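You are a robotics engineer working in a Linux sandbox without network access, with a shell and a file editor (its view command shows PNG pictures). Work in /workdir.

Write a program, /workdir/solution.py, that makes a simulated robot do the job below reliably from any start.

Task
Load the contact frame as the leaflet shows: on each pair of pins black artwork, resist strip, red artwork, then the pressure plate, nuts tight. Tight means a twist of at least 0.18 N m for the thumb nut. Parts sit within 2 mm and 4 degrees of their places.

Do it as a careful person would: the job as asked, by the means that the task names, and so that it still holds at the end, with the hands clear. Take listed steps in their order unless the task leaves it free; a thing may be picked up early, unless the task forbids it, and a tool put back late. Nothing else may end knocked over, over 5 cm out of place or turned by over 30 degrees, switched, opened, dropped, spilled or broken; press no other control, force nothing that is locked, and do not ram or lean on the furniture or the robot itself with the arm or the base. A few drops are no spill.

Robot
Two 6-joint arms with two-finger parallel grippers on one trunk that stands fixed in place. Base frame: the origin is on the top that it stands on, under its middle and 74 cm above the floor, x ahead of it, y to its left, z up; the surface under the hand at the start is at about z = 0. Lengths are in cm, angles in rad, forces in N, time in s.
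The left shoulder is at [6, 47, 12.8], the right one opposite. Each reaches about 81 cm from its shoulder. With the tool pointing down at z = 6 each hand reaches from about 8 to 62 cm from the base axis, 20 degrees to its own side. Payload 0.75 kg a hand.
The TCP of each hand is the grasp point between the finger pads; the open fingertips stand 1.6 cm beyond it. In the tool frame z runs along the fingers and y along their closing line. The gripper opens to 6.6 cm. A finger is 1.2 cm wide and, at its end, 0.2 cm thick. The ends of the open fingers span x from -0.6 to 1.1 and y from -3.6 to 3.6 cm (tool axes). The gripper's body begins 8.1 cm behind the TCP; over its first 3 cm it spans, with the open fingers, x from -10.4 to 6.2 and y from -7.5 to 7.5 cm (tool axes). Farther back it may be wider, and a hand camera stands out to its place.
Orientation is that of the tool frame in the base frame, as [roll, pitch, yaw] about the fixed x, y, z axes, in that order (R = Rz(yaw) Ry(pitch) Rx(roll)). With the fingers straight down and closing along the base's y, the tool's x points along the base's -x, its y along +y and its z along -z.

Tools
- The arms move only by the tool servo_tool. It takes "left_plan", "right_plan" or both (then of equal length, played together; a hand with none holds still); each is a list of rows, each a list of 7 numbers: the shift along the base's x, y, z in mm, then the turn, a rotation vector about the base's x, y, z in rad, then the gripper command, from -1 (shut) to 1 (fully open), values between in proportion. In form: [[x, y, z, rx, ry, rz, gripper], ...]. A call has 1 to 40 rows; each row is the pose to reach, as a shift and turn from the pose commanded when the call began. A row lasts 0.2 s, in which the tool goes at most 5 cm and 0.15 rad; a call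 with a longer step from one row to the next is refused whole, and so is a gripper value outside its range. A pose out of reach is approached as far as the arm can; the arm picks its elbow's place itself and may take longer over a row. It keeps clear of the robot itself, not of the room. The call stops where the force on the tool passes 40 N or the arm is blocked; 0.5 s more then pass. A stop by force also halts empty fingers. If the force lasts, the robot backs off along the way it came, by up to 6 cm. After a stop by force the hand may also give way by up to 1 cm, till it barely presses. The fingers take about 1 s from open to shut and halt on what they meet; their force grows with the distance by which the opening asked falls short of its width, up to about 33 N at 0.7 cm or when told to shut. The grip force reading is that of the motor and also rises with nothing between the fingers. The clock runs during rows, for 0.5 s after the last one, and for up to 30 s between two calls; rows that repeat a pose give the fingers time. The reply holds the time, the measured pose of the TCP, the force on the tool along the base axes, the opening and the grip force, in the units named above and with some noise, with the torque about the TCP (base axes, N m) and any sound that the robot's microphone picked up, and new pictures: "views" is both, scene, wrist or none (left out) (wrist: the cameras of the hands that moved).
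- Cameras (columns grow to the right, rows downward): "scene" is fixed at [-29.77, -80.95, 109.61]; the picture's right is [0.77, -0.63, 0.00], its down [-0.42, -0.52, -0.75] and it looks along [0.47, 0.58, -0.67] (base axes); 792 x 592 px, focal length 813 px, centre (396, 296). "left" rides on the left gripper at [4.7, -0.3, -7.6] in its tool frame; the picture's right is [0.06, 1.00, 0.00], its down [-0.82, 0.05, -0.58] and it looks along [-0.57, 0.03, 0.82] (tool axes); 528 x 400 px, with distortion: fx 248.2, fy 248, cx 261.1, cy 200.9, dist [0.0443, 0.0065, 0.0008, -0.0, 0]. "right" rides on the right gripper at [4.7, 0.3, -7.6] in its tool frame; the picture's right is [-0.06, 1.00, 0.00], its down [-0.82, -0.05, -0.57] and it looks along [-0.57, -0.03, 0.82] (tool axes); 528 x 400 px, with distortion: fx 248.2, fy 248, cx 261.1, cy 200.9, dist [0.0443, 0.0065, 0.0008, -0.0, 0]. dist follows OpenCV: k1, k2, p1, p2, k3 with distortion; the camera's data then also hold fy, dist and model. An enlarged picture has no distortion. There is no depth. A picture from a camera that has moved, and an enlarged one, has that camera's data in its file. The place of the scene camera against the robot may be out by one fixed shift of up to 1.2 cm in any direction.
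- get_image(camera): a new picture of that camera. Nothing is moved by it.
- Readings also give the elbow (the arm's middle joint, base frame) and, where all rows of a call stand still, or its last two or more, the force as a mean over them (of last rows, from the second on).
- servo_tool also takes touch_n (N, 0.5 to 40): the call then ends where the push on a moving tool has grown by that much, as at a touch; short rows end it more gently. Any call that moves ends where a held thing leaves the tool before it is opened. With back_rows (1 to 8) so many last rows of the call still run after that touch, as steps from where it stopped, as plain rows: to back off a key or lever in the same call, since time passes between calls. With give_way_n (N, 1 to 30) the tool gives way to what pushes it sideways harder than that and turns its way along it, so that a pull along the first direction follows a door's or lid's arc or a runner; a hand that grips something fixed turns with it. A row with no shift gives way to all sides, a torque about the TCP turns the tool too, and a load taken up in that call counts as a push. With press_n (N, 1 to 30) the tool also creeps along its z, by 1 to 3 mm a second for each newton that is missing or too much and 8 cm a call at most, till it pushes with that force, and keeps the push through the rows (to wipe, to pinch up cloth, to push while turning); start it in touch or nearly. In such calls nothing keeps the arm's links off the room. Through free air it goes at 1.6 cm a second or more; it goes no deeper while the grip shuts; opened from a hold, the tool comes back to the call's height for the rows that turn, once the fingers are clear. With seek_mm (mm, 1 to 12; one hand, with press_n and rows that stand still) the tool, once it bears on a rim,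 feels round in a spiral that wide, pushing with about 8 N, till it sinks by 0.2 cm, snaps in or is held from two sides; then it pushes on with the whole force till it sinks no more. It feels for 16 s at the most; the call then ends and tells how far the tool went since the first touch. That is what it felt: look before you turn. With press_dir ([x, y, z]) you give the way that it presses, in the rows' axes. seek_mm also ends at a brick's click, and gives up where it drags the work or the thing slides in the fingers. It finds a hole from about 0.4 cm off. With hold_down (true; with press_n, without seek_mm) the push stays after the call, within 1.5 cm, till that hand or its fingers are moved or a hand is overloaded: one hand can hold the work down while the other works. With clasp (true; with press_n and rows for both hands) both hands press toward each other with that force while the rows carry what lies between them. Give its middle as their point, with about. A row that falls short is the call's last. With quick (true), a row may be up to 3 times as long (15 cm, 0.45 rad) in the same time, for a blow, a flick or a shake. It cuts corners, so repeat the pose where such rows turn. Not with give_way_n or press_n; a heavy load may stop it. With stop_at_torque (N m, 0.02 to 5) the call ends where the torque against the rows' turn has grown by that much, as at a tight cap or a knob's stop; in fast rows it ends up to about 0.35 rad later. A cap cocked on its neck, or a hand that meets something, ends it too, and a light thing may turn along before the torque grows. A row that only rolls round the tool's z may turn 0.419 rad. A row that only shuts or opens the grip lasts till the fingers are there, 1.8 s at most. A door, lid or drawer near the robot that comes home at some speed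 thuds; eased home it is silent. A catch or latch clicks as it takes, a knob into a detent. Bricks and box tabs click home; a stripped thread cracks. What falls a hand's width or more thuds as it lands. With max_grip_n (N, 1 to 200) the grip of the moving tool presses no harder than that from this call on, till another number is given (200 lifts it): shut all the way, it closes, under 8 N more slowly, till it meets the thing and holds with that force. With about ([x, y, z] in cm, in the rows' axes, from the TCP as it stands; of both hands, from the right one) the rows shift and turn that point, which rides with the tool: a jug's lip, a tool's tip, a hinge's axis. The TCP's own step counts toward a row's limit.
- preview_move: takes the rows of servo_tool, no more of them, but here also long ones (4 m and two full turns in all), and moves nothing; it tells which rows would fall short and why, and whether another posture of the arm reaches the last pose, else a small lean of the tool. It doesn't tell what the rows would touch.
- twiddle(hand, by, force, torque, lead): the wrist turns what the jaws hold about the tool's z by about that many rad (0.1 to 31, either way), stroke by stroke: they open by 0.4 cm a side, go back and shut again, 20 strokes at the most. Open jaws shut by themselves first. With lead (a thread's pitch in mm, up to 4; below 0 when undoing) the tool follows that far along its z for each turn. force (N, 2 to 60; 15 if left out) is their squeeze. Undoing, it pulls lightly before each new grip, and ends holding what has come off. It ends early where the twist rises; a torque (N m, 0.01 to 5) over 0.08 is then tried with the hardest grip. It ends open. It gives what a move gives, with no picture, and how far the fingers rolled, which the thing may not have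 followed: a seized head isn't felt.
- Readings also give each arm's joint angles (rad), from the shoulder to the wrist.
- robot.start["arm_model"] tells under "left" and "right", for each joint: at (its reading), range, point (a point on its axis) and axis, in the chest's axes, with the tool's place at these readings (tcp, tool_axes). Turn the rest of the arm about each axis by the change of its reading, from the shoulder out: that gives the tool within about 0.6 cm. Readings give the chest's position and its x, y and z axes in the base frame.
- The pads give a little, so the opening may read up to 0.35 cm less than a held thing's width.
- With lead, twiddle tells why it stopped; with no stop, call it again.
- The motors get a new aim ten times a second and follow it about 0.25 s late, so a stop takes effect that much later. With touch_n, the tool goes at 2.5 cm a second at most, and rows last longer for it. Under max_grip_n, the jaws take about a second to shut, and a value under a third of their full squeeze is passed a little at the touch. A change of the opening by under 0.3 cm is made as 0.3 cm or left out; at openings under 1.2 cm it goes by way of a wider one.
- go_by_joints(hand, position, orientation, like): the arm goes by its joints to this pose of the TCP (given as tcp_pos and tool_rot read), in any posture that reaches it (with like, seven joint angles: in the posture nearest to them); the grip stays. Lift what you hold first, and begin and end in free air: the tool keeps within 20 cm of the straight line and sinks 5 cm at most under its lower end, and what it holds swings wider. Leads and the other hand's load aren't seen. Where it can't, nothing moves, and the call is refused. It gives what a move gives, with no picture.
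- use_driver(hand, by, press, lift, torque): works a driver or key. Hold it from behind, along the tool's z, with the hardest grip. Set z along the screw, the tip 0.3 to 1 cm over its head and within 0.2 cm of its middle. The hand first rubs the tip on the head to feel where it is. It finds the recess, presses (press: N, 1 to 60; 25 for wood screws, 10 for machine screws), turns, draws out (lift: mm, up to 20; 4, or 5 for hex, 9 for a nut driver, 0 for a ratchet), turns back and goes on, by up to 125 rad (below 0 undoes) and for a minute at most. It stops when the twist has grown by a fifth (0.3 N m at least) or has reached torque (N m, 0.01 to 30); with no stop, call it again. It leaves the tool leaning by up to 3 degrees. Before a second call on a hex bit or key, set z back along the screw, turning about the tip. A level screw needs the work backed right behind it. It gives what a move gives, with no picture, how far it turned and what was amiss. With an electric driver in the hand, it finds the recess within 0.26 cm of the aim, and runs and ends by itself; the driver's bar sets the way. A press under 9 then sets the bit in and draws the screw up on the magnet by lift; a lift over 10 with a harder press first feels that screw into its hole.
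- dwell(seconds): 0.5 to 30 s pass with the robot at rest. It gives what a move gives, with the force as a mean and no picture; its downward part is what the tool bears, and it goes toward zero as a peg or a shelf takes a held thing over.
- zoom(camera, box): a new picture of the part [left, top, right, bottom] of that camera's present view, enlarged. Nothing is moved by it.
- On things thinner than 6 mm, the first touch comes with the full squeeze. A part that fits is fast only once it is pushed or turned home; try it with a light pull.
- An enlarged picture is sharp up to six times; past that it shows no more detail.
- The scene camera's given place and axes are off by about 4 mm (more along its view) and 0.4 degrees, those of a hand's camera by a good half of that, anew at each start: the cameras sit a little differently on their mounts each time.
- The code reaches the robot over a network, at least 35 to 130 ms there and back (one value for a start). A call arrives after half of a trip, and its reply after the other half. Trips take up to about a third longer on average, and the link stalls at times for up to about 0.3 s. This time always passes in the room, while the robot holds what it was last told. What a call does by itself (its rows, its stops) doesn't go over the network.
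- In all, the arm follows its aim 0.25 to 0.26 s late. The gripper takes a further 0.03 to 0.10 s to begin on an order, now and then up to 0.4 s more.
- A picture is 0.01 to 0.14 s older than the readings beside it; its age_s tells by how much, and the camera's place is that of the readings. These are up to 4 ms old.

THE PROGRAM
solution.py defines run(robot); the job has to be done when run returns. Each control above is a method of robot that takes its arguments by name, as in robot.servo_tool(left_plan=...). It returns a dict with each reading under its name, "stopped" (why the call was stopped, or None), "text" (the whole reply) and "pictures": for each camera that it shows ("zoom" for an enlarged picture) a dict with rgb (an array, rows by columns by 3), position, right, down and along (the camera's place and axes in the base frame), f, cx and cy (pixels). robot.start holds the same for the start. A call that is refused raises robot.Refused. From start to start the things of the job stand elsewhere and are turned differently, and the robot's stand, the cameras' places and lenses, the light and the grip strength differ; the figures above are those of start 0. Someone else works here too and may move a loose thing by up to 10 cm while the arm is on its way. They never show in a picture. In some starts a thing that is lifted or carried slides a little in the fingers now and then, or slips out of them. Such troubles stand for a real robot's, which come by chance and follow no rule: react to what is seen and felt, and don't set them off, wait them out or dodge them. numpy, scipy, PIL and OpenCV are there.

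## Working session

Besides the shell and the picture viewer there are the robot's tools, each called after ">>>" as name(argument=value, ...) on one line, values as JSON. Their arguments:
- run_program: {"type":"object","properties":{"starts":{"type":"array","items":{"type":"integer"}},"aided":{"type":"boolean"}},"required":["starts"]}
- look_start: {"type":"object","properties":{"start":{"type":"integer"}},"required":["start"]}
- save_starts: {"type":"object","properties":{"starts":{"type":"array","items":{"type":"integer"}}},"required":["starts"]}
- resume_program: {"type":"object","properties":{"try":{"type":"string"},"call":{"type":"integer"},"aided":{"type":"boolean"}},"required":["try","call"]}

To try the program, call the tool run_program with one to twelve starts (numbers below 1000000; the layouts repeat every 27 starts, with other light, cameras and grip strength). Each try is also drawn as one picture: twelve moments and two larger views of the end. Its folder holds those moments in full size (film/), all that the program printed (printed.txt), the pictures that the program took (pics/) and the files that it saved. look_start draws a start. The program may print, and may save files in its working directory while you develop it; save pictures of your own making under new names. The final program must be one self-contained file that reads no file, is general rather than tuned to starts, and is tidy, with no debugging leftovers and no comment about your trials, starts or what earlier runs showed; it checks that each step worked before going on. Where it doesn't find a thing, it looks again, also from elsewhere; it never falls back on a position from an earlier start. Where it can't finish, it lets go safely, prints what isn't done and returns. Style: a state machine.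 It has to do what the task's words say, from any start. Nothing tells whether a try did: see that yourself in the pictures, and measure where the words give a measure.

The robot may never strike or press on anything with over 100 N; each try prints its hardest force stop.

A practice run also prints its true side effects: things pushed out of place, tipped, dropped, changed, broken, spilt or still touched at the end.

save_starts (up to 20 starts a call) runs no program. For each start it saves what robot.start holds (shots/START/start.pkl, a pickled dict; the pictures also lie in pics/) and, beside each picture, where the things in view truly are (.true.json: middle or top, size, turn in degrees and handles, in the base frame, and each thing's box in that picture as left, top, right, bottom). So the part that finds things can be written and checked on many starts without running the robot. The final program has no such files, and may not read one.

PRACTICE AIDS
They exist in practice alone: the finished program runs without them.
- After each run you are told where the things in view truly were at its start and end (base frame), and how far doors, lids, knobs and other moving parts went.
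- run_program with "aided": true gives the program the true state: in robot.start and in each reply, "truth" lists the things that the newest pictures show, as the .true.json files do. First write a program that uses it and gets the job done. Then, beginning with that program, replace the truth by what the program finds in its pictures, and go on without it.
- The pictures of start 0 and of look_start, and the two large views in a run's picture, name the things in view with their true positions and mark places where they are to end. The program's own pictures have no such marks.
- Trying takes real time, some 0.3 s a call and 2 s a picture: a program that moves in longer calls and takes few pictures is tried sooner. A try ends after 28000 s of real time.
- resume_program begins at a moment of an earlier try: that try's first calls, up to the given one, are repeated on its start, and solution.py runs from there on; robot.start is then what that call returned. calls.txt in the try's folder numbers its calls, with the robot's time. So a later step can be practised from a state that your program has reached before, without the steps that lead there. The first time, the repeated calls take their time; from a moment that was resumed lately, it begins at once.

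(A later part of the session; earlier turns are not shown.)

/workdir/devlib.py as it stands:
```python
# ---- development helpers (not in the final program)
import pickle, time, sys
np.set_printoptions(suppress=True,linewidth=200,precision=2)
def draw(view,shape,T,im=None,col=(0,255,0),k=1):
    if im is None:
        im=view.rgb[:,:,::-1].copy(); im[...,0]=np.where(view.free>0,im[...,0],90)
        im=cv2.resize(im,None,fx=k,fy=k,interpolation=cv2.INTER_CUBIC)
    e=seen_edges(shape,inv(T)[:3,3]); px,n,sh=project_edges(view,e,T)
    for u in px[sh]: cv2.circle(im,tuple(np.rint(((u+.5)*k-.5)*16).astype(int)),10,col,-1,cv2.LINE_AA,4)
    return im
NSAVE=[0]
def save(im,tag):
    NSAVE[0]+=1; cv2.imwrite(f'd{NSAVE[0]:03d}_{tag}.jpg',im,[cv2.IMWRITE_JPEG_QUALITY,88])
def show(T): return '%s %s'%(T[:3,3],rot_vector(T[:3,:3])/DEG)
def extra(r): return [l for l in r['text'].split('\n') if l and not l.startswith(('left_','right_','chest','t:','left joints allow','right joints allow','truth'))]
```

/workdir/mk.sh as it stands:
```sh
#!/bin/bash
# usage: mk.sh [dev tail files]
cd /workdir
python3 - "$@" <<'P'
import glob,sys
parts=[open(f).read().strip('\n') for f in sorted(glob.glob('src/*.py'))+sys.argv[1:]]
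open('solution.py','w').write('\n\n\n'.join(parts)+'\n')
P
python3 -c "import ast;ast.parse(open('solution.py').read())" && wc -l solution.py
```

>>> run_program(starts=[1024,1025,1026,1027,1028,1029,1030,1031,1032,1035,1046,1048])

```text
start 1024: the program ran to its end; ended at 1275 s after 1067 calls; force stops 0; side effects: none; picture: runs/113_start1024/film.png
truly, at the start (base frame, cm): register pin middle [14.0, 37.0, 2.1], turned 55.0 degrees; register pin middle [11.7, 33.7, 2.1], turned 55.0 degrees; register pin middle [9.4, 30.4, 2.1], turned 55.0 degrees; register pin middle [7.1, 27.2, 2.1], turned 55.0 degrees; bottom artwork middle [32.5, 42.5, 1.6], turned 0.0 degrees; resist strip middle [48.5, 42.5, 1.5], turned 0.0 degrees; top artwork middle [40.5, 42.5, 1.6], turned 0.0 degrees; bottom artwork middle [39.4, -9.5, 1.6], turned 1.0 degrees; resist strip middle [31.4, -9.7, 1.5], turned 1.0 degrees; top artwork middle [47.4, -9.3, 1.6], turned 1.0 degrees; pressure plate middle [46.6, 21.9, 1.7], turned -86.0 degrees; thumb nut middle [18.3, 19.9, 0.8], turned -27.0 degrees; thumb nut middle [25.8, 1.4, 0.8], turned 79.0 degrees; leaflet middle [59.9, -51.0, 13.3], turned -90.0 degrees; spacer sleeve middle [42.5, -33.0, 1.6], turned 90.0 degrees; spacer sleeve middle [36.5, -33.0, 1.6], turned 90.0 degrees
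truly, at the end (base frame, cm): register pin middle [25.4, 14.0, 2.9], turned 34.0 degrees; register pin middle [36.6, 14.0, 2.9], turned 57.0 degrees; register pin middle [25.4, 24.0, 2.9], turned 56.0 degrees; register pin middle [36.6, 24.0, 2.9], turned 11.0 degrees; bottom artwork middle [31.0, 23.9, 2.5], turned -90.0 degrees; resist strip middle [31.0, 23.9, 2.8], turned 90.0 degrees; top artwork middle [31.1, 23.9, 3.0], turned -90.0 degrees; resist strip middle [31.0, 13.9, 2.8], turned -90.0 degrees; top artwork middle [31.0, 13.9, 3.0], turned 90.0 degrees; pressure plate middle [30.9, 19.0, 4.9], turned 90.0 degrees; thumb nut middle [31.0, 29.0, 4.8], turned -74.0 degrees; thumb nut middle [31.0, 9.0, 4.8], turned 68.0 degrees; artwork rest middle [40.5, 42.5, 0.7], turned -90.0 degrees; spacer sleeve middle [30.5, -33.0, 1.6], turned 90.0 degrees; spacer sleeve middle [36.5, -33.0, 1.6], turned 90.0 degrees; spacer sleeve middle [42.5, -33.0, 1.6], turned 90.0 degrees
PICK: the left hand stopped: out of reach
The contact frame is loaded and its nuts are tight.

start 1025: the program ran to its end; ended at 1090 s after 851 calls; force stops 0; side effects: none; picture: runs/113_start1025/film.png
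truly, at the start (base frame, cm): register pin middle [15.6, 36.2, 2.1], turned 81.0 degrees; register pin middle [14.9, 32.3, 2.1], turned 81.0 degrees; register pin middle [14.3, 28.3, 2.1], turned 81.0 degrees; register pin middle [13.6, 24.4, 2.1], turned 81.0 degrees; bottom artwork middle [32.2, 41.2, 1.6], turned 1.0 degrees; resist strip middle [48.2, 41.3, 1.5], turned 1.0 degrees; top artwork middle [40.2, 41.2, 1.6], turned 1.0 degrees; bottom artwork middle [38.2, -7.1, 1.6], turned 13.0 degrees; resist strip middle [30.4, -8.9, 1.5], turned 13.0 degrees; top artwork middle [46.0, -5.4, 1.6], turned 13.0 degrees; pressure plate middle [47.4, 19.8, 1.7], turned -96.0 degrees; thumb nut middle [22.6, 2.5, 0.8], turned 56.0 degrees; thumb nut middle [12.1, 15.0, 0.8], turned 116.0 degrees; leaflet middle [59.9, -51.0, 13.3], turned -90.0 degrees; spacer sleeve middle [42.5, -33.0, 1.6], turned 90.0 degrees; spacer sleeve middle [36.5, -33.0, 1.6], turned 90.0 degrees
truly, at the end (base frame, cm): register pin middle [25.4, 14.0, 2.9], turned 79.0 degrees; register pin middle [36.6, 14.0, 2.9], turned 89.0 degrees; register pin middle [25.4, 24.0, 2.9], turned 90.0 degrees; register pin middle [36.6, 24.0, 2.9], turned 93.0 degrees; bottom artwork middle [31.0, 24.0, 2.5], turned -90.0 degrees; resist strip middle [31.0, 24.0, 2.8], turned 90.0 degrees; top artwork middle [31.0, 24.0, 3.0], turned -90.0 degrees; resist strip middle [31.0, 13.9, 2.8], turned -90.0 degrees; top artwork middle [31.0, 13.9, 3.0], turned -90.0 degrees; pressure plate middle [31.0, 18.9, 4.9], turned 90.0 degrees; thumb nut middle [31.0, 9.0, 4.8], turned 82.0 degrees; thumb nut middle [31.0, 29.0, 4.8], turned 16.0 degrees; artwork rest middle [40.2, 41.2, 0.7], turned -89.0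 degrees; spacer sleeve middle [30.5, -33.0, 1.6], turned 90.0 degrees; spacer sleeve middle [36.5, -33.0, 1.6], turned 90.0 degrees; spacer sleeve middle [42.5, -33.0, 1.6], turned 90.0 degrees
The contact frame is loaded and its nuts are tight.

start 1026: the program ran to its end; ended at 1219 s after 958 calls; force stops 0; side effects: none; picture: runs/113_start1026/film.png
truly, at the start (base frame, cm): register pin middle [19.0, 43.6, 2.1], turned 84.0 degrees; register pin middle [18.6, 39.7, 2.1], turned 84.0 degrees; register pin middle [18.1, 35.7, 2.1], turned 84.0 degrees; register pin middle [17.7, 31.7, 2.1], turned 84.0 degrees; bottom artwork middle [32.4, 40.2, 1.6], turned 8.0 degrees; resist strip middle [48.2, 42.5, 1.5], turned 8.0 degrees; top artwork middle [40.3, 41.4, 1.6], turned 8.0 degrees; bottom artwork middle [38.1, -6.3, 1.6], turned -22.0 degrees; resist strip middle [30.7, -3.3, 1.5], turned -22.0 degrees; top artwork middle [45.5, -9.3, 1.6], turned -22.0 degrees; pressure plate middle [47.8, 19.4, 1.7], turned -87.0 degrees; thumb nut middle [16.1, -6.4, 0.8], turned -75.0 degrees; thumb nut middle [17.9, 14.1, 0.8], turned 142.0 degrees; leaflet middle [59.9, -51.0, 13.3], turned -90.0 degrees; spacer sleeve middle [42.5, -33.0, 1.6], turned 90.0 degrees; spacer sleeve middle [36.5, -33.0, 1.6], turned 90.0 degrees
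truly, at the end (base frame, cm): register pin middle [25.4, 14.0, 2.9], turned 34.0 degrees; register pin middle [36.6, 14.0, 2.9], turned 56.0 degrees; register pin middle [25.4, 24.0, 2.9], turned 79.0 degrees; register pin middle [36.6, 24.0, 2.9], turned 146.0 degrees; bottom artwork middle [31.0, 23.9, 2.5], turned -90.0 degrees; resist strip middle [31.1, 23.9, 2.8], turned 90.0 degrees; top artwork middle [31.1, 23.9, 3.0], turned -90.0 degrees; bottom artwork middle [31.0, 13.9, 2.6], turned -90.0 degrees; resist strip middle [31.1, 13.9, 2.8], turned -90.0 degrees; top artwork middle [31.0, 13.9, 3.0], turned 90.0 degrees; pressure plate middle [30.9, 19.0, 4.9], turned 90.0 degrees; thumb nut middle [31.0, 29.0, 4.8], turned 146.0 degrees; thumb nut middle [31.0, 9.0, 4.8], turned 156.0 degrees; artwork rest middle [40.3, 41.4, 0.7], turned -82.0 degrees; spacer sleeve middle [36.5, -33.0, 1.6], turned 90.0 degrees; spacer sleeve middle [30.5, -33.0, 1.6], turned 90.0 degrees
The contact frame is loaded and its nuts are tight.

start 1027: the program ran to its end; ended at 1096 s after 858 calls; force stops 0; side effects: none; picture: runs/113_start1027/film.png
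truly, at the start (base frame, cm): register pin middle [23.0, 50.1, 2.1], turned 76.0 degrees; register pin middle [22.0, 46.2, 2.1], turned 76.0 degrees; register pin middle [21.1, 42.3, 2.1], turned 76.0 degrees; register pin middle [20.1, 38.4, 2.1], turned 76.0 degrees; bottom artwork middle [32.6, 41.4, 1.6], turned 0.0 degrees; resist strip middle [48.6, 41.5, 1.5], turned 0.0 degrees; top artwork middle [40.6, 41.4, 1.6], turned 0.0 degrees; bottom artwork middle [38.1, -4.8, 1.6], turned -8.0 degrees; resist strip middle [30.2, -3.6, 1.5], turned -8.0 degrees; top artwork middle [46.0, -6.0, 1.6], turned -8.0 degrees; pressure plate middle [46.1, 19.2, 1.7], turned -90.0 degrees; thumb nut middle [34.1, -15.4, 0.8], turned -124.0 degrees; thumb nut middle [16.7, -3.8, 0.8], turned 78.0 degrees; leaflet middle [59.9, -51.0, 13.3], turned -90.0 degrees; spacer sleeve middle [42.5, -33.0, 1.6], turned 90.0 degrees; spacer sleeve middle [36.5, -33.0, 1.6], turned 90.0 degrees
truly, at the end (base frame, cm): register pin middle [36.6, 24.0, 2.9], turned 34.0 degrees; register pin middle [36.6, 14.0, 2.9], turned 34.0 degrees; register pin middle [25.4, 14.0, 2.9], turned 34.0 degrees; register pin middle [25.4, 24.0, 2.9], turned 56.0 degrees; bottom artwork middle [31.0, 23.9, 2.5], turned -90.0 degrees; resist strip middle [31.0, 24.0, 2.8], turned -90.0 degrees; top artwork middle [31.1, 24.0, 3.0], turned 90.0 degrees; bottom artwork middle [31.0, 13.9, 2.6], turned -90.0 degrees; resist strip middle [31.0, 13.9, 2.8], turned -90.0 degrees; top artwork middle [31.1, 13.9, 3.0], turned -90.0 degrees; pressure plate middle [31.0, 19.0, 4.9], turned 90.0 degrees; thumb nut middle [31.0, 29.0, 4.8], turned -153.0 degrees; thumb nut middle [31.0, 9.0, 4.8], turned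 3.0 degrees; artwork rest middle [40.6, 41.4, 0.7], turned -90.0 degrees; register pin holder middle [21.4, 44.2, 0.7], turned -103.0 degrees; spacer sleeve middle [30.5, -33.0, 1.6], turned 90.0 degrees
The contact frame is loaded and its nuts are tight.

start 1028: the program ran to its end; ended at 1245 s after 945 calls; force stops 0; side effects: none; picture: runs/113_start1028/film.png
truly, at the start (base frame, cm): register pin middle [18.3, 41.0, 2.1], turned 75.0 degrees; register pin middle [17.3, 37.2, 2.1], turned 75.0 degrees; register pin middle [15.1, 29.5, 2.1], turned 75.0 degrees; bottom artwork middle [32.7, 39.4, 1.6], turned -1.0 degrees; resist strip middle [48.7, 39.2, 1.5], turned -1.0 degrees; top artwork middle [40.7, 39.3, 1.6], turned -1.0 degrees; bottom artwork middle [39.8, -6.3, 1.6], turned -19.0 degrees; resist strip middle [32.3, -3.6, 1.5], turned -19.0 degrees; top artwork middle [47.4, -8.9, 1.6], turned -19.0 degrees; pressure plate middle [46.3, 16.3, 1.7], turned -94.0 degrees; thumb nut middle [9.8, -4.4, 0.8], turned -136.0 degrees; thumb nut middle [15.8, 14.4, 0.8], turned -17.0 degrees; artwork rest middle [39.8, -6.3, 0.7], turned -109.0 degrees; contact frame base middle [31.0, 19.0, 2.7], turned -90.0 degrees; thick washer middle [30.5, -22.0, 1.8], turned 90.0 degrees; thick washer middle [24.5, -22.0, 1.8], turned 90.0 degrees
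truly, at the end (base frame, cm): register pin middle [25.4, 14.0, 2.9], turned 45.0 degrees; register pin middle [25.4, 24.0, 2.9], turned 79.0 degrees; register pin middle [36.6, 24.0, 2.9], turned 105.0 degrees; bottom artwork middle [31.1, 24.0, 2.5], turned -90.0 degrees; resist strip middle [31.1, 24.0, 2.8], turned 90.0 degrees; top artwork middle [31.0, 14.0, 3.0], turned -90.0 degrees; resist strip middle [31.0, 14.0, 2.8], turned 90.0 degrees; top artwork middle [31.0, 24.0, 3.0], turned 90.0 degrees; pressure plate middle [31.0, 19.0, 4.9], turned 90.0 degrees; thumb nut middle [31.0, 29.0, 4.7], turned -166.0 degrees; thumb nut middle [31.0, 9.0, 4.8], turned 68.0 degrees; artwork rest middle [40.7, 39.3, 0.7], turned -91.0 degrees; spacer sleeve middle [36.5, -33.0, 1.6], turned 90.0 degrees; spacer sleeve middle [30.5, -33.0, 1.6], turned 90.0 degrees; spacer sleeve middle [42.5, -33.0, 1.6], turned 90.0 degrees; spacer sleeve middle [24.5, -33.0, 1.6], turned 90.0 degrees
The contact frame is loaded and its nuts are tight.

start 1029: the program ran to its end; ended at 1132 s after 917 calls; force stops 0; side effects: none; picture: runs/113_start1029/film.png
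truly, at the start (base frame, cm): register pin middle [18.6, 36.6, 2.1], turned 90.0 degrees; register pin middle [18.6, 32.6, 2.1], turned 90.0 degrees; register pin middle [18.5, 28.6, 2.1], turned 90.0 degrees; register pin middle [18.5, 24.6, 2.1], turned 90.0 degrees; bottom artwork middle [32.5, 43.4, 1.6], turned 2.0 degrees; resist strip middle [48.5, 44.1, 1.5], turned 2.0 degrees; top artwork middle [40.5, 43.8, 1.6], turned 2.0 degrees; bottom artwork middle [40.1, -6.0, 1.6], turned 5.0 degrees; resist strip middle [32.1, -6.7, 1.5], turned 5.0 degrees; top artwork middle [48.1, -5.3, 1.6], turned 5.0 degrees; pressure plate middle [46.4, 16.5, 1.7], turned -85.0 degrees; thumb nut middle [24.7, -15.3, 0.8], turned 8.0 degrees; thumb nut middle [14.9, 16.2, 0.8], turned -157.0 degrees; leaflet middle [59.9, -51.0, 13.3], turned -90.0 degrees; spacer sleeve middle [42.5, -33.0, 1.6], turned 90.0 degrees; spacer sleeve middle [36.5, -33.0, 1.6], turned 90.0 degrees
truly, at the end (base frame, cm): register pin middle [25.4, 14.0, 2.9], turned 79.0 degrees; register pin middle [36.6, 14.0, 2.9], turned 137.0 degrees; register pin middle [25.4, 24.0, 2.9], turned 169.0 degrees; register pin middle [36.6, 23.9, 2.9], turned 146.0 degrees; bottom artwork middle [31.0, 23.9, 2.5], turned 90.0 degrees; resist strip middle [31.1, 23.9, 2.8], turned 90.0 degrees; top artwork middle [31.0, 23.9, 3.0], turned 90.0 degrees; bottom artwork middle [31.0, 14.1, 2.6], turned 90.0 degrees; resist strip middle [31.0, 14.1, 2.8], turned -90.0 degrees; top artwork middle [31.0, 14.1, 3.0], turned -90.0 degrees; pressure plate middle [31.0, 19.0, 4.9], turned 90.0 degrees; thumb nut middle [31.0, 29.0, 4.8], turned 163.0 degrees; thumb nut middle [31.0, 9.0, 4.8], turned -163.0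 degrees; artwork rest middle [40.5, 43.8, 0.7], turned -88.0 degrees; spacer sleeve middle [30.5, -33.0, 1.6], turned 90.0 degrees; spacer sleeve middle [36.5, -33.0, 1.6], turned 90.0 degrees
The contact frame is loaded and its nuts are tight.

start 1030: the program ran to its end; ended at 1046 s after 867 calls; force stops 0; side effects: none; picture: runs/113_start1030/film.png
truly, at the start (base frame, cm): register pin middle [20.2, 48.8, 2.1], turned 103.0 degrees; register pin middle [21.1, 44.9, 2.1], turned 103.0 degrees; register pin middle [21.9, 41.0, 2.1], turned 103.0 degrees; register pin middle [22.8, 37.1, 2.1], turned 103.0 degrees; bottom artwork middle [35.9, 40.6, 1.6], turned 10.0 degrees; resist strip middle [51.7, 43.4, 1.5], turned 10.0 degrees; top artwork middle [43.8, 42.0, 1.6], turned 10.0 degrees; bottom artwork middle [41.1, -4.9, 1.6], turned 2.0 degrees; resist strip middle [33.1, -5.2, 1.5], turned 2.0 degrees; top artwork middle [49.1, -4.5, 1.6], turned 2.0 degrees; pressure plate middle [47.5, 18.6, 1.7], turned -86.0 degrees; thumb nut middle [17.3, 12.4, 0.8], turned 166.0 degrees; thumb nut middle [26.2, -16.1, 0.8], turned 107.0 degrees; artwork rest middle [41.1, -4.9, 0.7], turned -88.0 degrees; contact frame base middle [31.0, 19.0, 2.7], turned -90.0 degrees; thick washer middle [30.5, -22.0, 1.8], turned 90.0 degrees
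truly, at the end (base frame, cm): register pin middle [25.4, 14.0, 2.9], turned 40.0 degrees; register pin middle [25.4, 24.0, 2.9], turned 77.0 degrees; register pin middle [36.6, 24.0, 2.9], turned 139.0 degrees; bottom artwork middle [31.0, 24.0, 2.5], turned 90.0 degrees; resist strip middle [31.0, 24.0, 2.8], turned -90.0 degrees; top artwork middle [31.0, 24.0, 3.0], turned 90.0 degrees; resist strip middle [31.1, 14.0, 2.8], turned -90.0 degrees; top artwork middle [31.1, 14.0, 3.0], turned -90.0 degrees; pressure plate middle [31.0, 18.9, 4.9], turned 90.0 degrees; thumb nut middle [31.0, 9.0, 4.8], turned -141.0 degrees; thumb nut middle [31.0, 29.0, 4.8], turned -88.0 degrees; register pin holder middle [21.3, 43.0, 0.7], turned -77.0 degrees; spacer sleeve middle [30.5, -33.0, 1.6], turned 90.0 degrees; spacer sleeve middle [36.5, -33.0, 1.6], turned 90.0 degrees; artwork rest middle [43.8, 42.0, 0.7], turned -80.0 degrees; spacer sleeve middle [42.5, -33.0, 1.6], turned 90.0 degrees
The contact frame is loaded and its nuts are tight.

start 1031: the program ran to its end; ended at 1092 s after 884 calls; force stops 0; side effects: none; picture: runs/113_start1031/film.png
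truly, at the start (base frame, cm): register pin middle [14.8, 35.0, 2.1], turned 60.0 degrees; register pin middle [12.8, 31.5, 2.1], turned 60.0 degrees; register pin middle [10.7, 28.1, 2.1], turned 60.0 degrees; register pin middle [8.7, 24.6, 2.1], turned 60.0 degrees; bottom artwork middle [40.6, 40.1, 1.6], turned -3.0 degrees; resist strip middle [56.6, 39.4, 1.5], turned -3.0 degrees; top artwork middle [48.6, 39.8, 1.6], turned -3.0 degrees; bottom artwork middle [35.4, -4.0, 1.6], turned -13.0 degrees; resist strip middle [27.6, -2.3, 1.5], turned -13.0 degrees; top artwork middle [43.2, -5.8, 1.6], turned -13.0 degrees; pressure plate middle [46.1, 17.1, 1.7], turned -85.0 degrees; thumb nut middle [19.1, -8.7, 0.8], turned -65.0 degrees; thumb nut middle [18.5, 17.3, 0.8], turned -60.0 degrees; leaflet middle [59.9, -51.0, 13.3], turned -90.0 degrees; spacer sleeve middle [42.5, -33.0, 1.6], turned 90.0 degrees; spacer sleeve middle [36.5, -33.0, 1.6], turned 90.0 degrees
truly, at the end (base frame, cm): register pin middle [25.4, 14.0, 2.9], turned 56.0 degrees; register pin middle [36.6, 14.0, 2.9], turned 79.0 degrees; register pin middle [25.4, 24.0, 2.9], turned 44.0 degrees; register pin middle [36.6, 24.0, 2.9], turned 34.0 degrees; bottom artwork middle [31.1, 23.9, 2.5], turned 90.0 degrees; resist strip middle [31.0, 23.9, 2.8], turned -90.0 degrees; top artwork middle [31.0, 24.0, 3.0], turned 90.0 degrees; bottom artwork middle [31.1, 14.0, 2.6], turned -90.0 degrees; resist strip middle [31.0, 14.0, 2.8], turned -90.0 degrees; top artwork middle [31.0, 14.0, 3.0], turned -90.0 degrees; pressure plate middle [30.9, 19.0, 4.9], turned 90.0 degrees; thumb nut middle [31.0, 29.0, 4.8], turned 151.0 degrees; thumb nut middle [31.0, 9.0, 4.8], turned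 -40.0 degrees; spacer sleeve middle [30.5, -33.0, 1.6], turned 90.0 degrees; spacer sleeve middle [36.5, -33.0, 1.6], turned 90.0 degrees; spacer sleeve middle [24.5, -33.0, 1.6], turned 90.0 degrees
The contact frame is loaded and its nuts are tight.

start 1032: the program ran to its end; ended at 1385 s after 1077 calls; force stops 0; side effects: none; picture: runs/113_start1032/film.png
truly, at the start (base frame, cm): register pin middle [17.0, 37.3, 2.1], turned 99.0 degrees; register pin middle [17.6, 33.4, 2.1], turned 99.0 degrees; register pin middle [18.2, 29.4, 2.1], turned 99.0 degrees; register pin middle [18.8, 25.4, 2.1], turned 99.0 degrees; bottom artwork middle [33.4, 41.2, 1.6], turned 8.0 degrees; resist strip middle [49.2, 43.3, 1.5], turned 8.0 degrees; top artwork middle [41.3, 42.3, 1.6], turned 8.0 degrees; bottom artwork middle [42.9, -4.7, 1.6], turned -9.0 degrees; resist strip middle [35.0, -3.4, 1.5], turned -9.0 degrees; top artwork middle [50.8, -6.0, 1.6], turned -9.0 degrees; pressure plate middle [47.3, 19.4, 1.7], turned -83.0 degrees; thumb nut middle [19.7, -2.2, 0.8], turned 83.0 degrees; thumb nut middle [36.5, -15.8, 0.8], turned 133.0 degrees; leaflet middle [59.9, -51.0, 13.3], turned -90.0 degrees; spacer sleeve middle [42.5, -33.0, 1.6], turned 90.0 degrees; spacer sleeve middle [36.5, -33.0, 1.6], turned 90.0 degrees
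truly, at the end (base frame, cm): register pin middle [25.4, 14.0, 2.9], turned 77.0 degrees; register pin middle [36.6, 14.0, 2.9], turned 131.0 degrees; register pin middle [25.4, 23.9, 2.9], turned 128.0 degrees; register pin middle [36.6, 24.0, 2.9], turned 146.0 degrees; bottom artwork middle [31.0, 23.9, 2.5], turned -90.0 degrees; resist strip middle [31.0, 23.9, 2.8], turned 90.0 degrees; top artwork middle [31.1, 23.9, 3.0], turned 90.0 degrees; bottom artwork middle [31.0, 14.0, 2.6], turned -90.0 degrees; resist strip middle [31.0, 14.0, 2.8], turned 90.0 degrees; top artwork middle [31.1, 13.9, 3.0], turned 91.0 degrees; pressure plate middle [31.0, 18.9, 4.9], turned 90.0 degrees; thumb nut middle [31.0, 9.0, 4.8], turned 109.0 degrees; thumb nut middle [31.0, 29.0, 4.8], turned 110.0 degrees; artwork rest middle [41.3, 42.3, 0.7], turned -82.0 degrees; spacer sleeve middle [36.5, -33.0, 1.6], turned 90.0 degrees; spacer sleeve middle [30.5, -33.0, 1.6], turned 90.0 degrees
PLACE: the left hand is held off [28.3 15.2  5.8]
PLACE: the left hand is held off [30.4 14.8  5.8]
The contact frame is loaded and its nuts are tight.

start 1035: the program ran to its end; ended at 1182 s after 928 calls; force stops 0; side effects: none; picture: runs/113_start1035/film.png
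truly, at the start (base frame, cm): register pin middle [25.0, 50.9, 2.1], turned 77.0 degrees; register pin middle [24.1, 47.0, 2.1], turned 77.0 degrees; register pin middle [23.2, 43.1, 2.1], turned 77.0 degrees; register pin middle [22.3, 39.2, 2.1], turned 77.0 degrees; bottom artwork middle [34.3, 44.6, 1.6], turned 5.0 degrees; resist strip middle [50.3, 45.9, 1.5], turned 5.0 degrees; top artwork middle [42.3, 45.2, 1.6], turned 5.0 degrees; bottom artwork middle [45.5, -7.5, 1.6], turned -10.0 degrees; resist strip middle [37.7, -6.1, 1.5], turned -10.0 degrees; top artwork middle [53.4, -8.9, 1.6], turned -10.0 degrees; pressure plate middle [47.8, 19.6, 1.7], turned -90.0 degrees; thumb nut middle [13.8, 15.2, 0.8], turned 44.0 degrees; thumb nut middle [24.5, -0.1, 0.8], turned -151.0 degrees; leaflet middle [59.9, -51.0, 13.3], turned -90.0 degrees; spacer sleeve middle [42.5, -33.0, 1.6], turned 90.0 degrees; spacer sleeve middle [36.5, -33.0, 1.6], turned 90.0 degrees
truly, at the end (base frame, cm): register pin middle [36.6, 24.0, 2.9], turned 34.0 degrees; register pin middle [25.4, 24.0, 2.9], turned 34.0 degrees; register pin middle [25.4, 13.9, 2.9], turned 34.0 degrees; register pin middle [36.6, 14.0, 2.9], turned 56.0 degrees; bottom artwork middle [31.0, 23.9, 2.5], turned 90.0 degrees; resist strip middle [31.0, 23.9, 2.8], turned -90.0 degrees; top artwork middle [31.0, 23.9, 3.0], turned 90.0 degrees; bottom artwork middle [31.1, 13.9, 2.6], turned -90.0 degrees; resist strip middle [31.1, 13.9, 2.8], turned -90.0 degrees; top artwork middle [31.0, 13.9, 3.0], turned 90.0 degrees; pressure plate middle [31.0, 19.0, 4.9], turned 90.0 degrees; thumb nut middle [31.0, 29.0, 4.8], turned -48.0 degrees; thumb nut middle [31.0, 9.0, 4.8], turned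 -111.0 degrees; register pin holder middle [23.5, 45.0, 0.7], turned -103.0 degrees; artwork rest middle [42.3, 45.2, 0.7], turned -85.0 degrees; spacer sleeve middle [30.5, -33.0, 1.6], turned 90.0 degrees
The contact frame is loaded and its nuts are tight.

start 1046: the program ran to its end; ended at 1289 s after 978 calls; force stops 0; side effects: none; picture: runs/113_start1046/film.png
truly, at the start (base frame, cm): register pin middle [25.8, 48.1, 2.1], turned 90.0 degrees; register pin middle [25.8, 44.1, 2.1], turned 90.0 degrees; register pin middle [25.8, 40.1, 2.1], turned 90.0 degrees; register pin middle [25.8, 36.1, 2.1], turned 90.0 degrees; bottom artwork middle [33.0, 46.0, 1.6], turned -3.0 degrees; resist strip middle [49.0, 45.2, 1.5], turned -3.0 degrees; top artwork middle [41.0, 45.6, 1.6], turned -3.0 degrees; bottom artwork middle [39.9, -3.7, 1.6], turned 5.0 degrees; resist strip middle [31.9, -4.3, 1.5], turned 5.0 degrees; top artwork middle [47.9, -3.0, 1.6], turned 5.0 degrees; pressure plate middle [47.5, 21.5, 1.7], turned -90.0 degrees; thumb nut middle [50.3, -13.7, 0.8], turned -163.0 degrees; thumb nut middle [8.2, 9.1, 0.8], turned -83.0 degrees; leaflet middle [59.9, -51.0, 13.3], turned -90.0 degrees; spacer sleeve middle [42.5, -33.0, 1.6], turned 90.0 degrees; spacer sleeve middle [36.5, -33.0, 1.6], turned 90.0 degrees
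truly, at the end (base frame, cm): register pin middle [25.4, 14.0, 2.9], turned 34.0 degrees; register pin middle [36.6, 14.0, 2.9], turned 56.0 degrees; register pin middle [25.4, 24.0, 2.9], turned 56.0 degrees; register pin middle [36.6, 24.0, 2.9], turned 135.0 degrees; bottom artwork middle [31.0, 24.0, 2.5], turned 90.0 degrees; resist strip middle [31.0, 23.9, 2.8], turned 90.0 degrees; top artwork middle [31.0, 23.9, 3.0], turned -90.0 degrees; resist strip middle [31.0, 14.0, 2.8], turned -90.0 degrees; top artwork middle [30.9, 13.9, 3.0], turned -90.0 degrees; pressure plate middle [30.9, 19.0, 4.9], turned 90.0 degrees; thumb nut middle [31.0, 29.0, 4.8], turned 177.0 degrees; thumb nut middle [31.0, 9.0, 4.8], turned -124.0 degrees; register pin holder middle [25.8, 42.0, 0.7], turned -90.0 degrees; artwork rest middle [41.0, 45.6, 0.7], turned -93.0 degrees; spacer sleeve middle [30.5, -33.0, 1.6], turned 90.0 degrees; spacer sleeve middle [36.5, -33.0, 1.6], turned 90.0 degrees
The contact frame is loaded and its nuts are tight.

start 1048: the program ran to its end; ended at 1840 s after 1307 calls; force stops 0; side effects: none; picture: runs/113_start1048/film.png
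truly, at the start (base frame, cm): register pin middle [17.9, 41.0, 2.1], turned 70.0 degrees; register pin middle [15.2, 33.5, 2.1], turned 70.0 degrees; bottom artwork middle [32.8, 41.6, 1.6], turned 13.0 degrees; resist strip middle [48.4, 45.1, 1.5], turned 13.0 degrees; top artwork middle [40.6, 43.4, 1.6], turned 13.0 degrees; bottom artwork middle [47.9, -6.1, 1.6], turned 16.0 degrees; resist strip middle [40.3, -8.3, 1.5], turned 16.0 degrees; top artwork middle [55.6, -3.9, 1.6], turned 16.0 degrees; pressure plate middle [47.3, 22.0, 1.7], turned -85.0 degrees; thumb nut middle [21.7, -11.6, 0.8], turned 108.0 degrees; thumb nut middle [16.5, 23.8, 0.8], turned 128.0 degrees; artwork rest middle [40.6, 43.4, 0.7], turned -77.0 degrees; contact frame base middle [31.0, 19.0, 2.7], turned -90.0 degrees; artwork rest middle [47.9, -6.1, 0.7], turned -74.0 degrees; thick washer middle [30.5, -22.0, 1.8], turned 90.0 degrees; thick washer middle [24.5, -22.0, 1.8], turned 90.0 degrees
truly, at the end (base frame, cm): register pin middle [25.5, 14.0, 2.9], turned 43.0 degrees; register pin middle [25.4, 24.0, 2.9], turned 56.0 degrees; register pin middle [36.6, 24.0, 2.9], turned 79.0 degrees; bottom artwork middle [31.0, 24.0, 2.5], turned 90.0 degrees; resist strip middle [31.0, 24.0, 2.8], turned 90.0 degrees; top artwork middle [30.9, 23.9, 3.0], turned 90.0 degrees; bottom artwork middle [31.1, 13.9, 2.6], turned -90.0 degrees; resist strip middle [31.1, 13.9, 2.8], turned -90.0 degrees; top artwork middle [31.1, 14.0, 3.0], turned -90.0 degrees; pressure plate middle [31.0, 19.0, 4.9], turned 90.0 degrees; thumb nut middle [31.0, 29.0, 4.8], turned -136.0 degrees; thumb nut middle [31.0, 9.0, 4.8], turned 143.0 degrees; artwork rest middle [40.6, 43.4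, 0.7], turned -77.0 degrees; spacer sleeve middle [30.5, -33.0, 1.6], turned 90.0 degrees; spacer sleeve middle [36.5, -33.0, 1.6], turned 90.0 degrees; spacer sleeve middle [24.5, -33.0, 1.6], turned 90.0 degrees
PICK: the left hand stopped: stopped in row 1 (left hand): the held thing left the tool; the commanded pose is now the measured one
PICK: the left hand stopped: stopped in row 1 (left hand): the held thing left the tool; the commanded pose is now the measured one
PICK: the left hand is held off [54.9  3.4  1.9]
The contact frame is loaded and its nuts are tight.
```

View /workdir/runs/113_start1048/film.png

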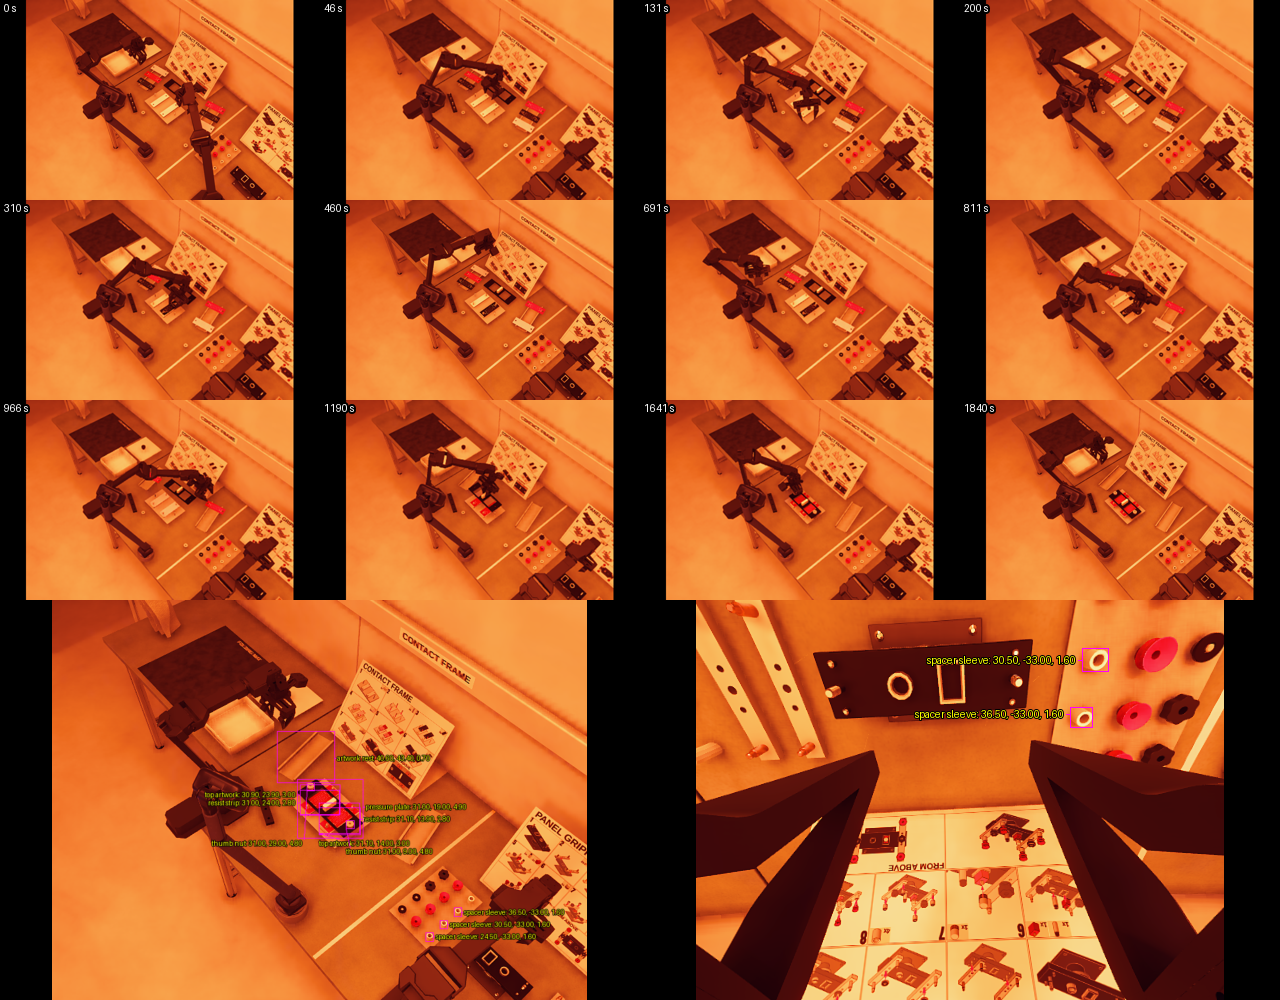

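```bash
cd /workdir && ./mk.sh devlib.py trace.py && head -3 runs/113_start1048/calls.txt | cut -c1-300; grep -n "left the tool\|out of reach" runs/113_start1048/calls.txt runs/113_start1024/calls.txt | cut -c1-300
```

```text
2228 solution.py
1 2.4 s go_by_joints
2 3.6 s servo_tool
3 3.7 s get_image
```

>>> run_program(starts=[1048,1032,1024], aided=true)

```text
start 1048: the program ran to its end; ended at 1406 s after 1107 calls; force stops 0; side effects: none; picture: runs/114_start1048/film.png
truly, at the start (base frame, cm): register pin middle [17.9, 41.0, 2.1], turned 70.0 degrees; register pin middle [15.2, 33.5, 2.1], turned 70.0 degrees; bottom artwork middle [32.8, 41.6, 1.6], turned 13.0 degrees; resist strip middle [48.4, 45.1, 1.5], turned 13.0 degrees; top artwork middle [40.6, 43.4, 1.6], turned 13.0 degrees; bottom artwork middle [47.9, -6.1, 1.6], turned 16.0 degrees; resist strip middle [40.3, -8.3, 1.5], turned 16.0 degrees; top artwork middle [55.6, -3.9, 1.6], turned 16.0 degrees; pressure plate middle [47.3, 22.0, 1.7], turned -85.0 degrees; thumb nut middle [21.7, -11.6, 0.8], turned 108.0 degrees; thumb nut middle [16.5, 23.8, 0.8], turned 128.0 degrees; artwork rest middle [40.6, 43.4, 0.7], turned -77.0 degrees; contact frame base middle [31.0, 19.0, 2.7], turned -90.0 degrees; artwork rest middle [47.9, -6.1, 0.7], turned -74.0 degrees; thick washer middle [30.5, -22.0, 1.8], turned 90.0 degrees; thick washer middle [24.5, -22.0, 1.8], turned 90.0 degrees
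truly, at the end (base frame, cm): register pin middle [25.3, 14.1, 2.9], turned 34.0 degrees; register pin middle [25.4, 24.0, 2.9], turned 79.0 degrees; register pin middle [36.6, 24.0, 2.9], turned 79.0 degrees; bottom artwork middle [31.0, 24.0, 2.5], turned 90.0 degrees; resist strip middle [31.0, 24.0, 2.8], turned 90.0 degrees; top artwork middle [30.9, 24.0, 3.0], turned -90.0 degrees; bottom artwork middle [31.0, 14.1, 2.6], turned -90.0 degrees; resist strip middle [31.0, 14.1, 2.8], turned 90.0 degrees; top artwork middle [31.0, 14.1, 3.0], turned 90.0 degrees; pressure plate middle [30.9, 19.0, 4.9], turned 90.0 degrees; thumb nut middle [31.0, 29.0, 4.8], turned -147.0 degrees; thumb nut middle [30.9, 9.0, 4.8], turned 176.0 degrees; artwork rest middle [40.6, 43.4, 0.7], turned -77.0 degrees; spacer sleeve middle [30.5, -33.0, 1.6], turned 90.0 degrees; spacer sleeve middle [36.5, -33.0, 1.6], turned 90.0 degrees; spacer sleeve middle [24.5, -33.0, 1.6], turned 90.0 degrees
PLACE: the left hand stopped: stopped in row 3 (left hand): the held thing left the tool; the commanded pose is now the measured one
PICK: the left hand is held off [54.9  3.4  1.9]
The contact frame is loaded and its nuts are tight.
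cpu 77 [np.float64(0.42), np.float64(0.37)]

start 1032: the program ran to its end; ended at 1307 s after 1002 calls; force stops 0; side effects: none; picture: runs/114_start1032/film.png
truly, at the start (base frame, cm): register pin middle [17.0, 37.3, 2.1], turned 99.0 degrees; register pin middle [17.6, 33.4, 2.1], turned 99.0 degrees; register pin middle [18.2, 29.4, 2.1], turned 99.0 degrees; register pin middle [18.8, 25.4, 2.1], turned 99.0 degrees; bottom artwork middle [33.4, 41.2, 1.6], turned 8.0 degrees; resist strip middle [49.2, 43.3, 1.5], turned 8.0 degrees; top artwork middle [41.3, 42.3, 1.6], turned 8.0 degrees; bottom artwork middle [42.9, -4.7, 1.6], turned -9.0 degrees; resist strip middle [35.0, -3.4, 1.5], turned -9.0 degrees; top artwork middle [50.8, -6.0, 1.6], turned -9.0 degrees; pressure plate middle [47.3, 19.4, 1.7], turned -83.0 degrees; thumb nut middle [19.7, -2.2, 0.8], turned 83.0 degrees; thumb nut middle [36.5, -15.8, 0.8], turned 133.0 degrees; leaflet middle [59.9, -51.0, 13.3], turned -90.0 degrees; spacer sleeve middle [42.5, -33.0, 1.6], turned 90.0 degrees; spacer sleeve middle [36.5, -33.0, 1.6], turned 90.0 degrees
truly, at the end (base frame, cm): register pin middle [25.4, 13.9, 2.9], turned 79.0 degrees; register pin middle [36.6, 13.9, 2.9], turned 124.0 degrees; register pin middle [25.4, 23.9, 2.9], turned 146.0 degrees; register pin middle [36.6, 23.9, 2.9], turned 146.0 degrees; bottom artwork middle [31.0, 23.9, 2.5], turned -90.0 degrees; resist strip middle [31.0, 23.9, 2.8], turned 90.0 degrees; top artwork middle [30.9, 23.9, 3.0], turned -90.0 degrees; resist strip middle [31.0, 13.9, 2.8], turned 90.0 degrees; top artwork middle [31.1, 13.9, 3.0], turned 90.0 degrees; pressure plate middle [31.0, 18.9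, 4.9], turned 90.0 degrees; thumb nut middle [31.0, 8.9, 4.8], turned 136.0 degrees; thumb nut middle [31.0, 28.9, 4.8], turned 59.0 degrees; artwork rest middle [41.3, 42.3, 0.7], turned -82.0 degrees; spacer sleeve middle [36.5, -33.0, 1.6], turned 90.0 degrees; spacer sleeve middle [30.5, -33.0, 1.6], turned 90.0 degrees; spacer sleeve middle [42.5, -33.0, 1.6], turned 90.0 degrees
PLACE: the left hand is held off [28.4 15.2  5.7]
The contact frame is loaded and its nuts are tight.
cpu 50 [np.float64(0.32), np.float64(0.35)]

start 1024: the program ran to its end; ended at 1261 s after 1091 calls; force stops 0; side effects: none; picture: runs/114_start1024/film.png
truly, at the start (base frame, cm): register pin middle [14.0, 37.0, 2.1], turned 55.0 degrees; register pin middle [11.7, 33.7, 2.1], turned 55.0 degrees; register pin middle [9.4, 30.4, 2.1], turned 55.0 degrees; register pin middle [7.1, 27.2, 2.1], turned 55.0 degrees; bottom artwork middle [32.5, 42.5, 1.6], turned 0.0 degrees; resist strip middle [48.5, 42.5, 1.5], turned 0.0 degrees; top artwork middle [40.5, 42.5, 1.6], turned 0.0 degrees; bottom artwork middle [39.4, -9.5, 1.6], turned 1.0 degrees; resist strip middle [31.4, -9.7, 1.5], turned 1.0 degrees; top artwork middle [47.4, -9.3, 1.6], turned 1.0 degrees; pressure plate middle [46.6, 21.9, 1.7], turned -86.0 degrees; thumb nut middle [18.3, 19.9, 0.8], turned -27.0 degrees; thumb nut middle [25.8, 1.4, 0.8], turned 79.0 degrees; leaflet middle [59.9, -51.0, 13.3], turned -90.0 degrees; spacer sleeve middle [42.5, -33.0, 1.6], turned 90.0 degrees; spacer sleeve middle [36.5, -33.0, 1.6], turned 90.0 degrees
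truly, at the end (base frame, cm): register pin middle [25.4, 14.0, 2.9], turned 34.0 degrees; register pin middle [36.6, 14.0, 2.9], turned 56.0 degrees; register pin middle [25.4, 24.0, 2.9], turned 56.0 degrees; register pin middle [36.6, 24.0, 2.9], turned -1.0 degrees; bottom artwork middle [31.0, 23.9, 2.5], turned -90.0 degrees; resist strip middle [31.0, 23.9, 2.8], turned 90.0 degrees; top artwork middle [31.0, 23.9, 3.0], turned -90.0 degrees; resist strip middle [30.9, 14.0, 2.8], turned -90.0 degrees; top artwork middle [31.0, 14.0, 3.0], turned -90.0 degrees; pressure plate middle [30.9, 19.0, 4.9], turned 90.0 degrees; thumb nut middle [31.0, 29.0, 4.8], turned -79.0 degrees; thumb nut middle [31.0, 9.0, 4.8], turned 94.0 degrees; artwork rest middle [40.5, 42.5, 0.7], turned -90.0 degrees; spacer sleeve middle [30.5, -33.0, 1.6], turned 90.0 degrees; spacer sleeve middle [36.5, -33.0, 1.6], turned 90.0 degrees; spacer sleeve middle [24.5, -33.0, 1.6], turned 90.0 degrees
PICK: the left hand stopped: out of reach
The contact frame is loaded and its nuts are tight.
cpu 64 [np.float64(0.43), np.float64(0.3)]
```

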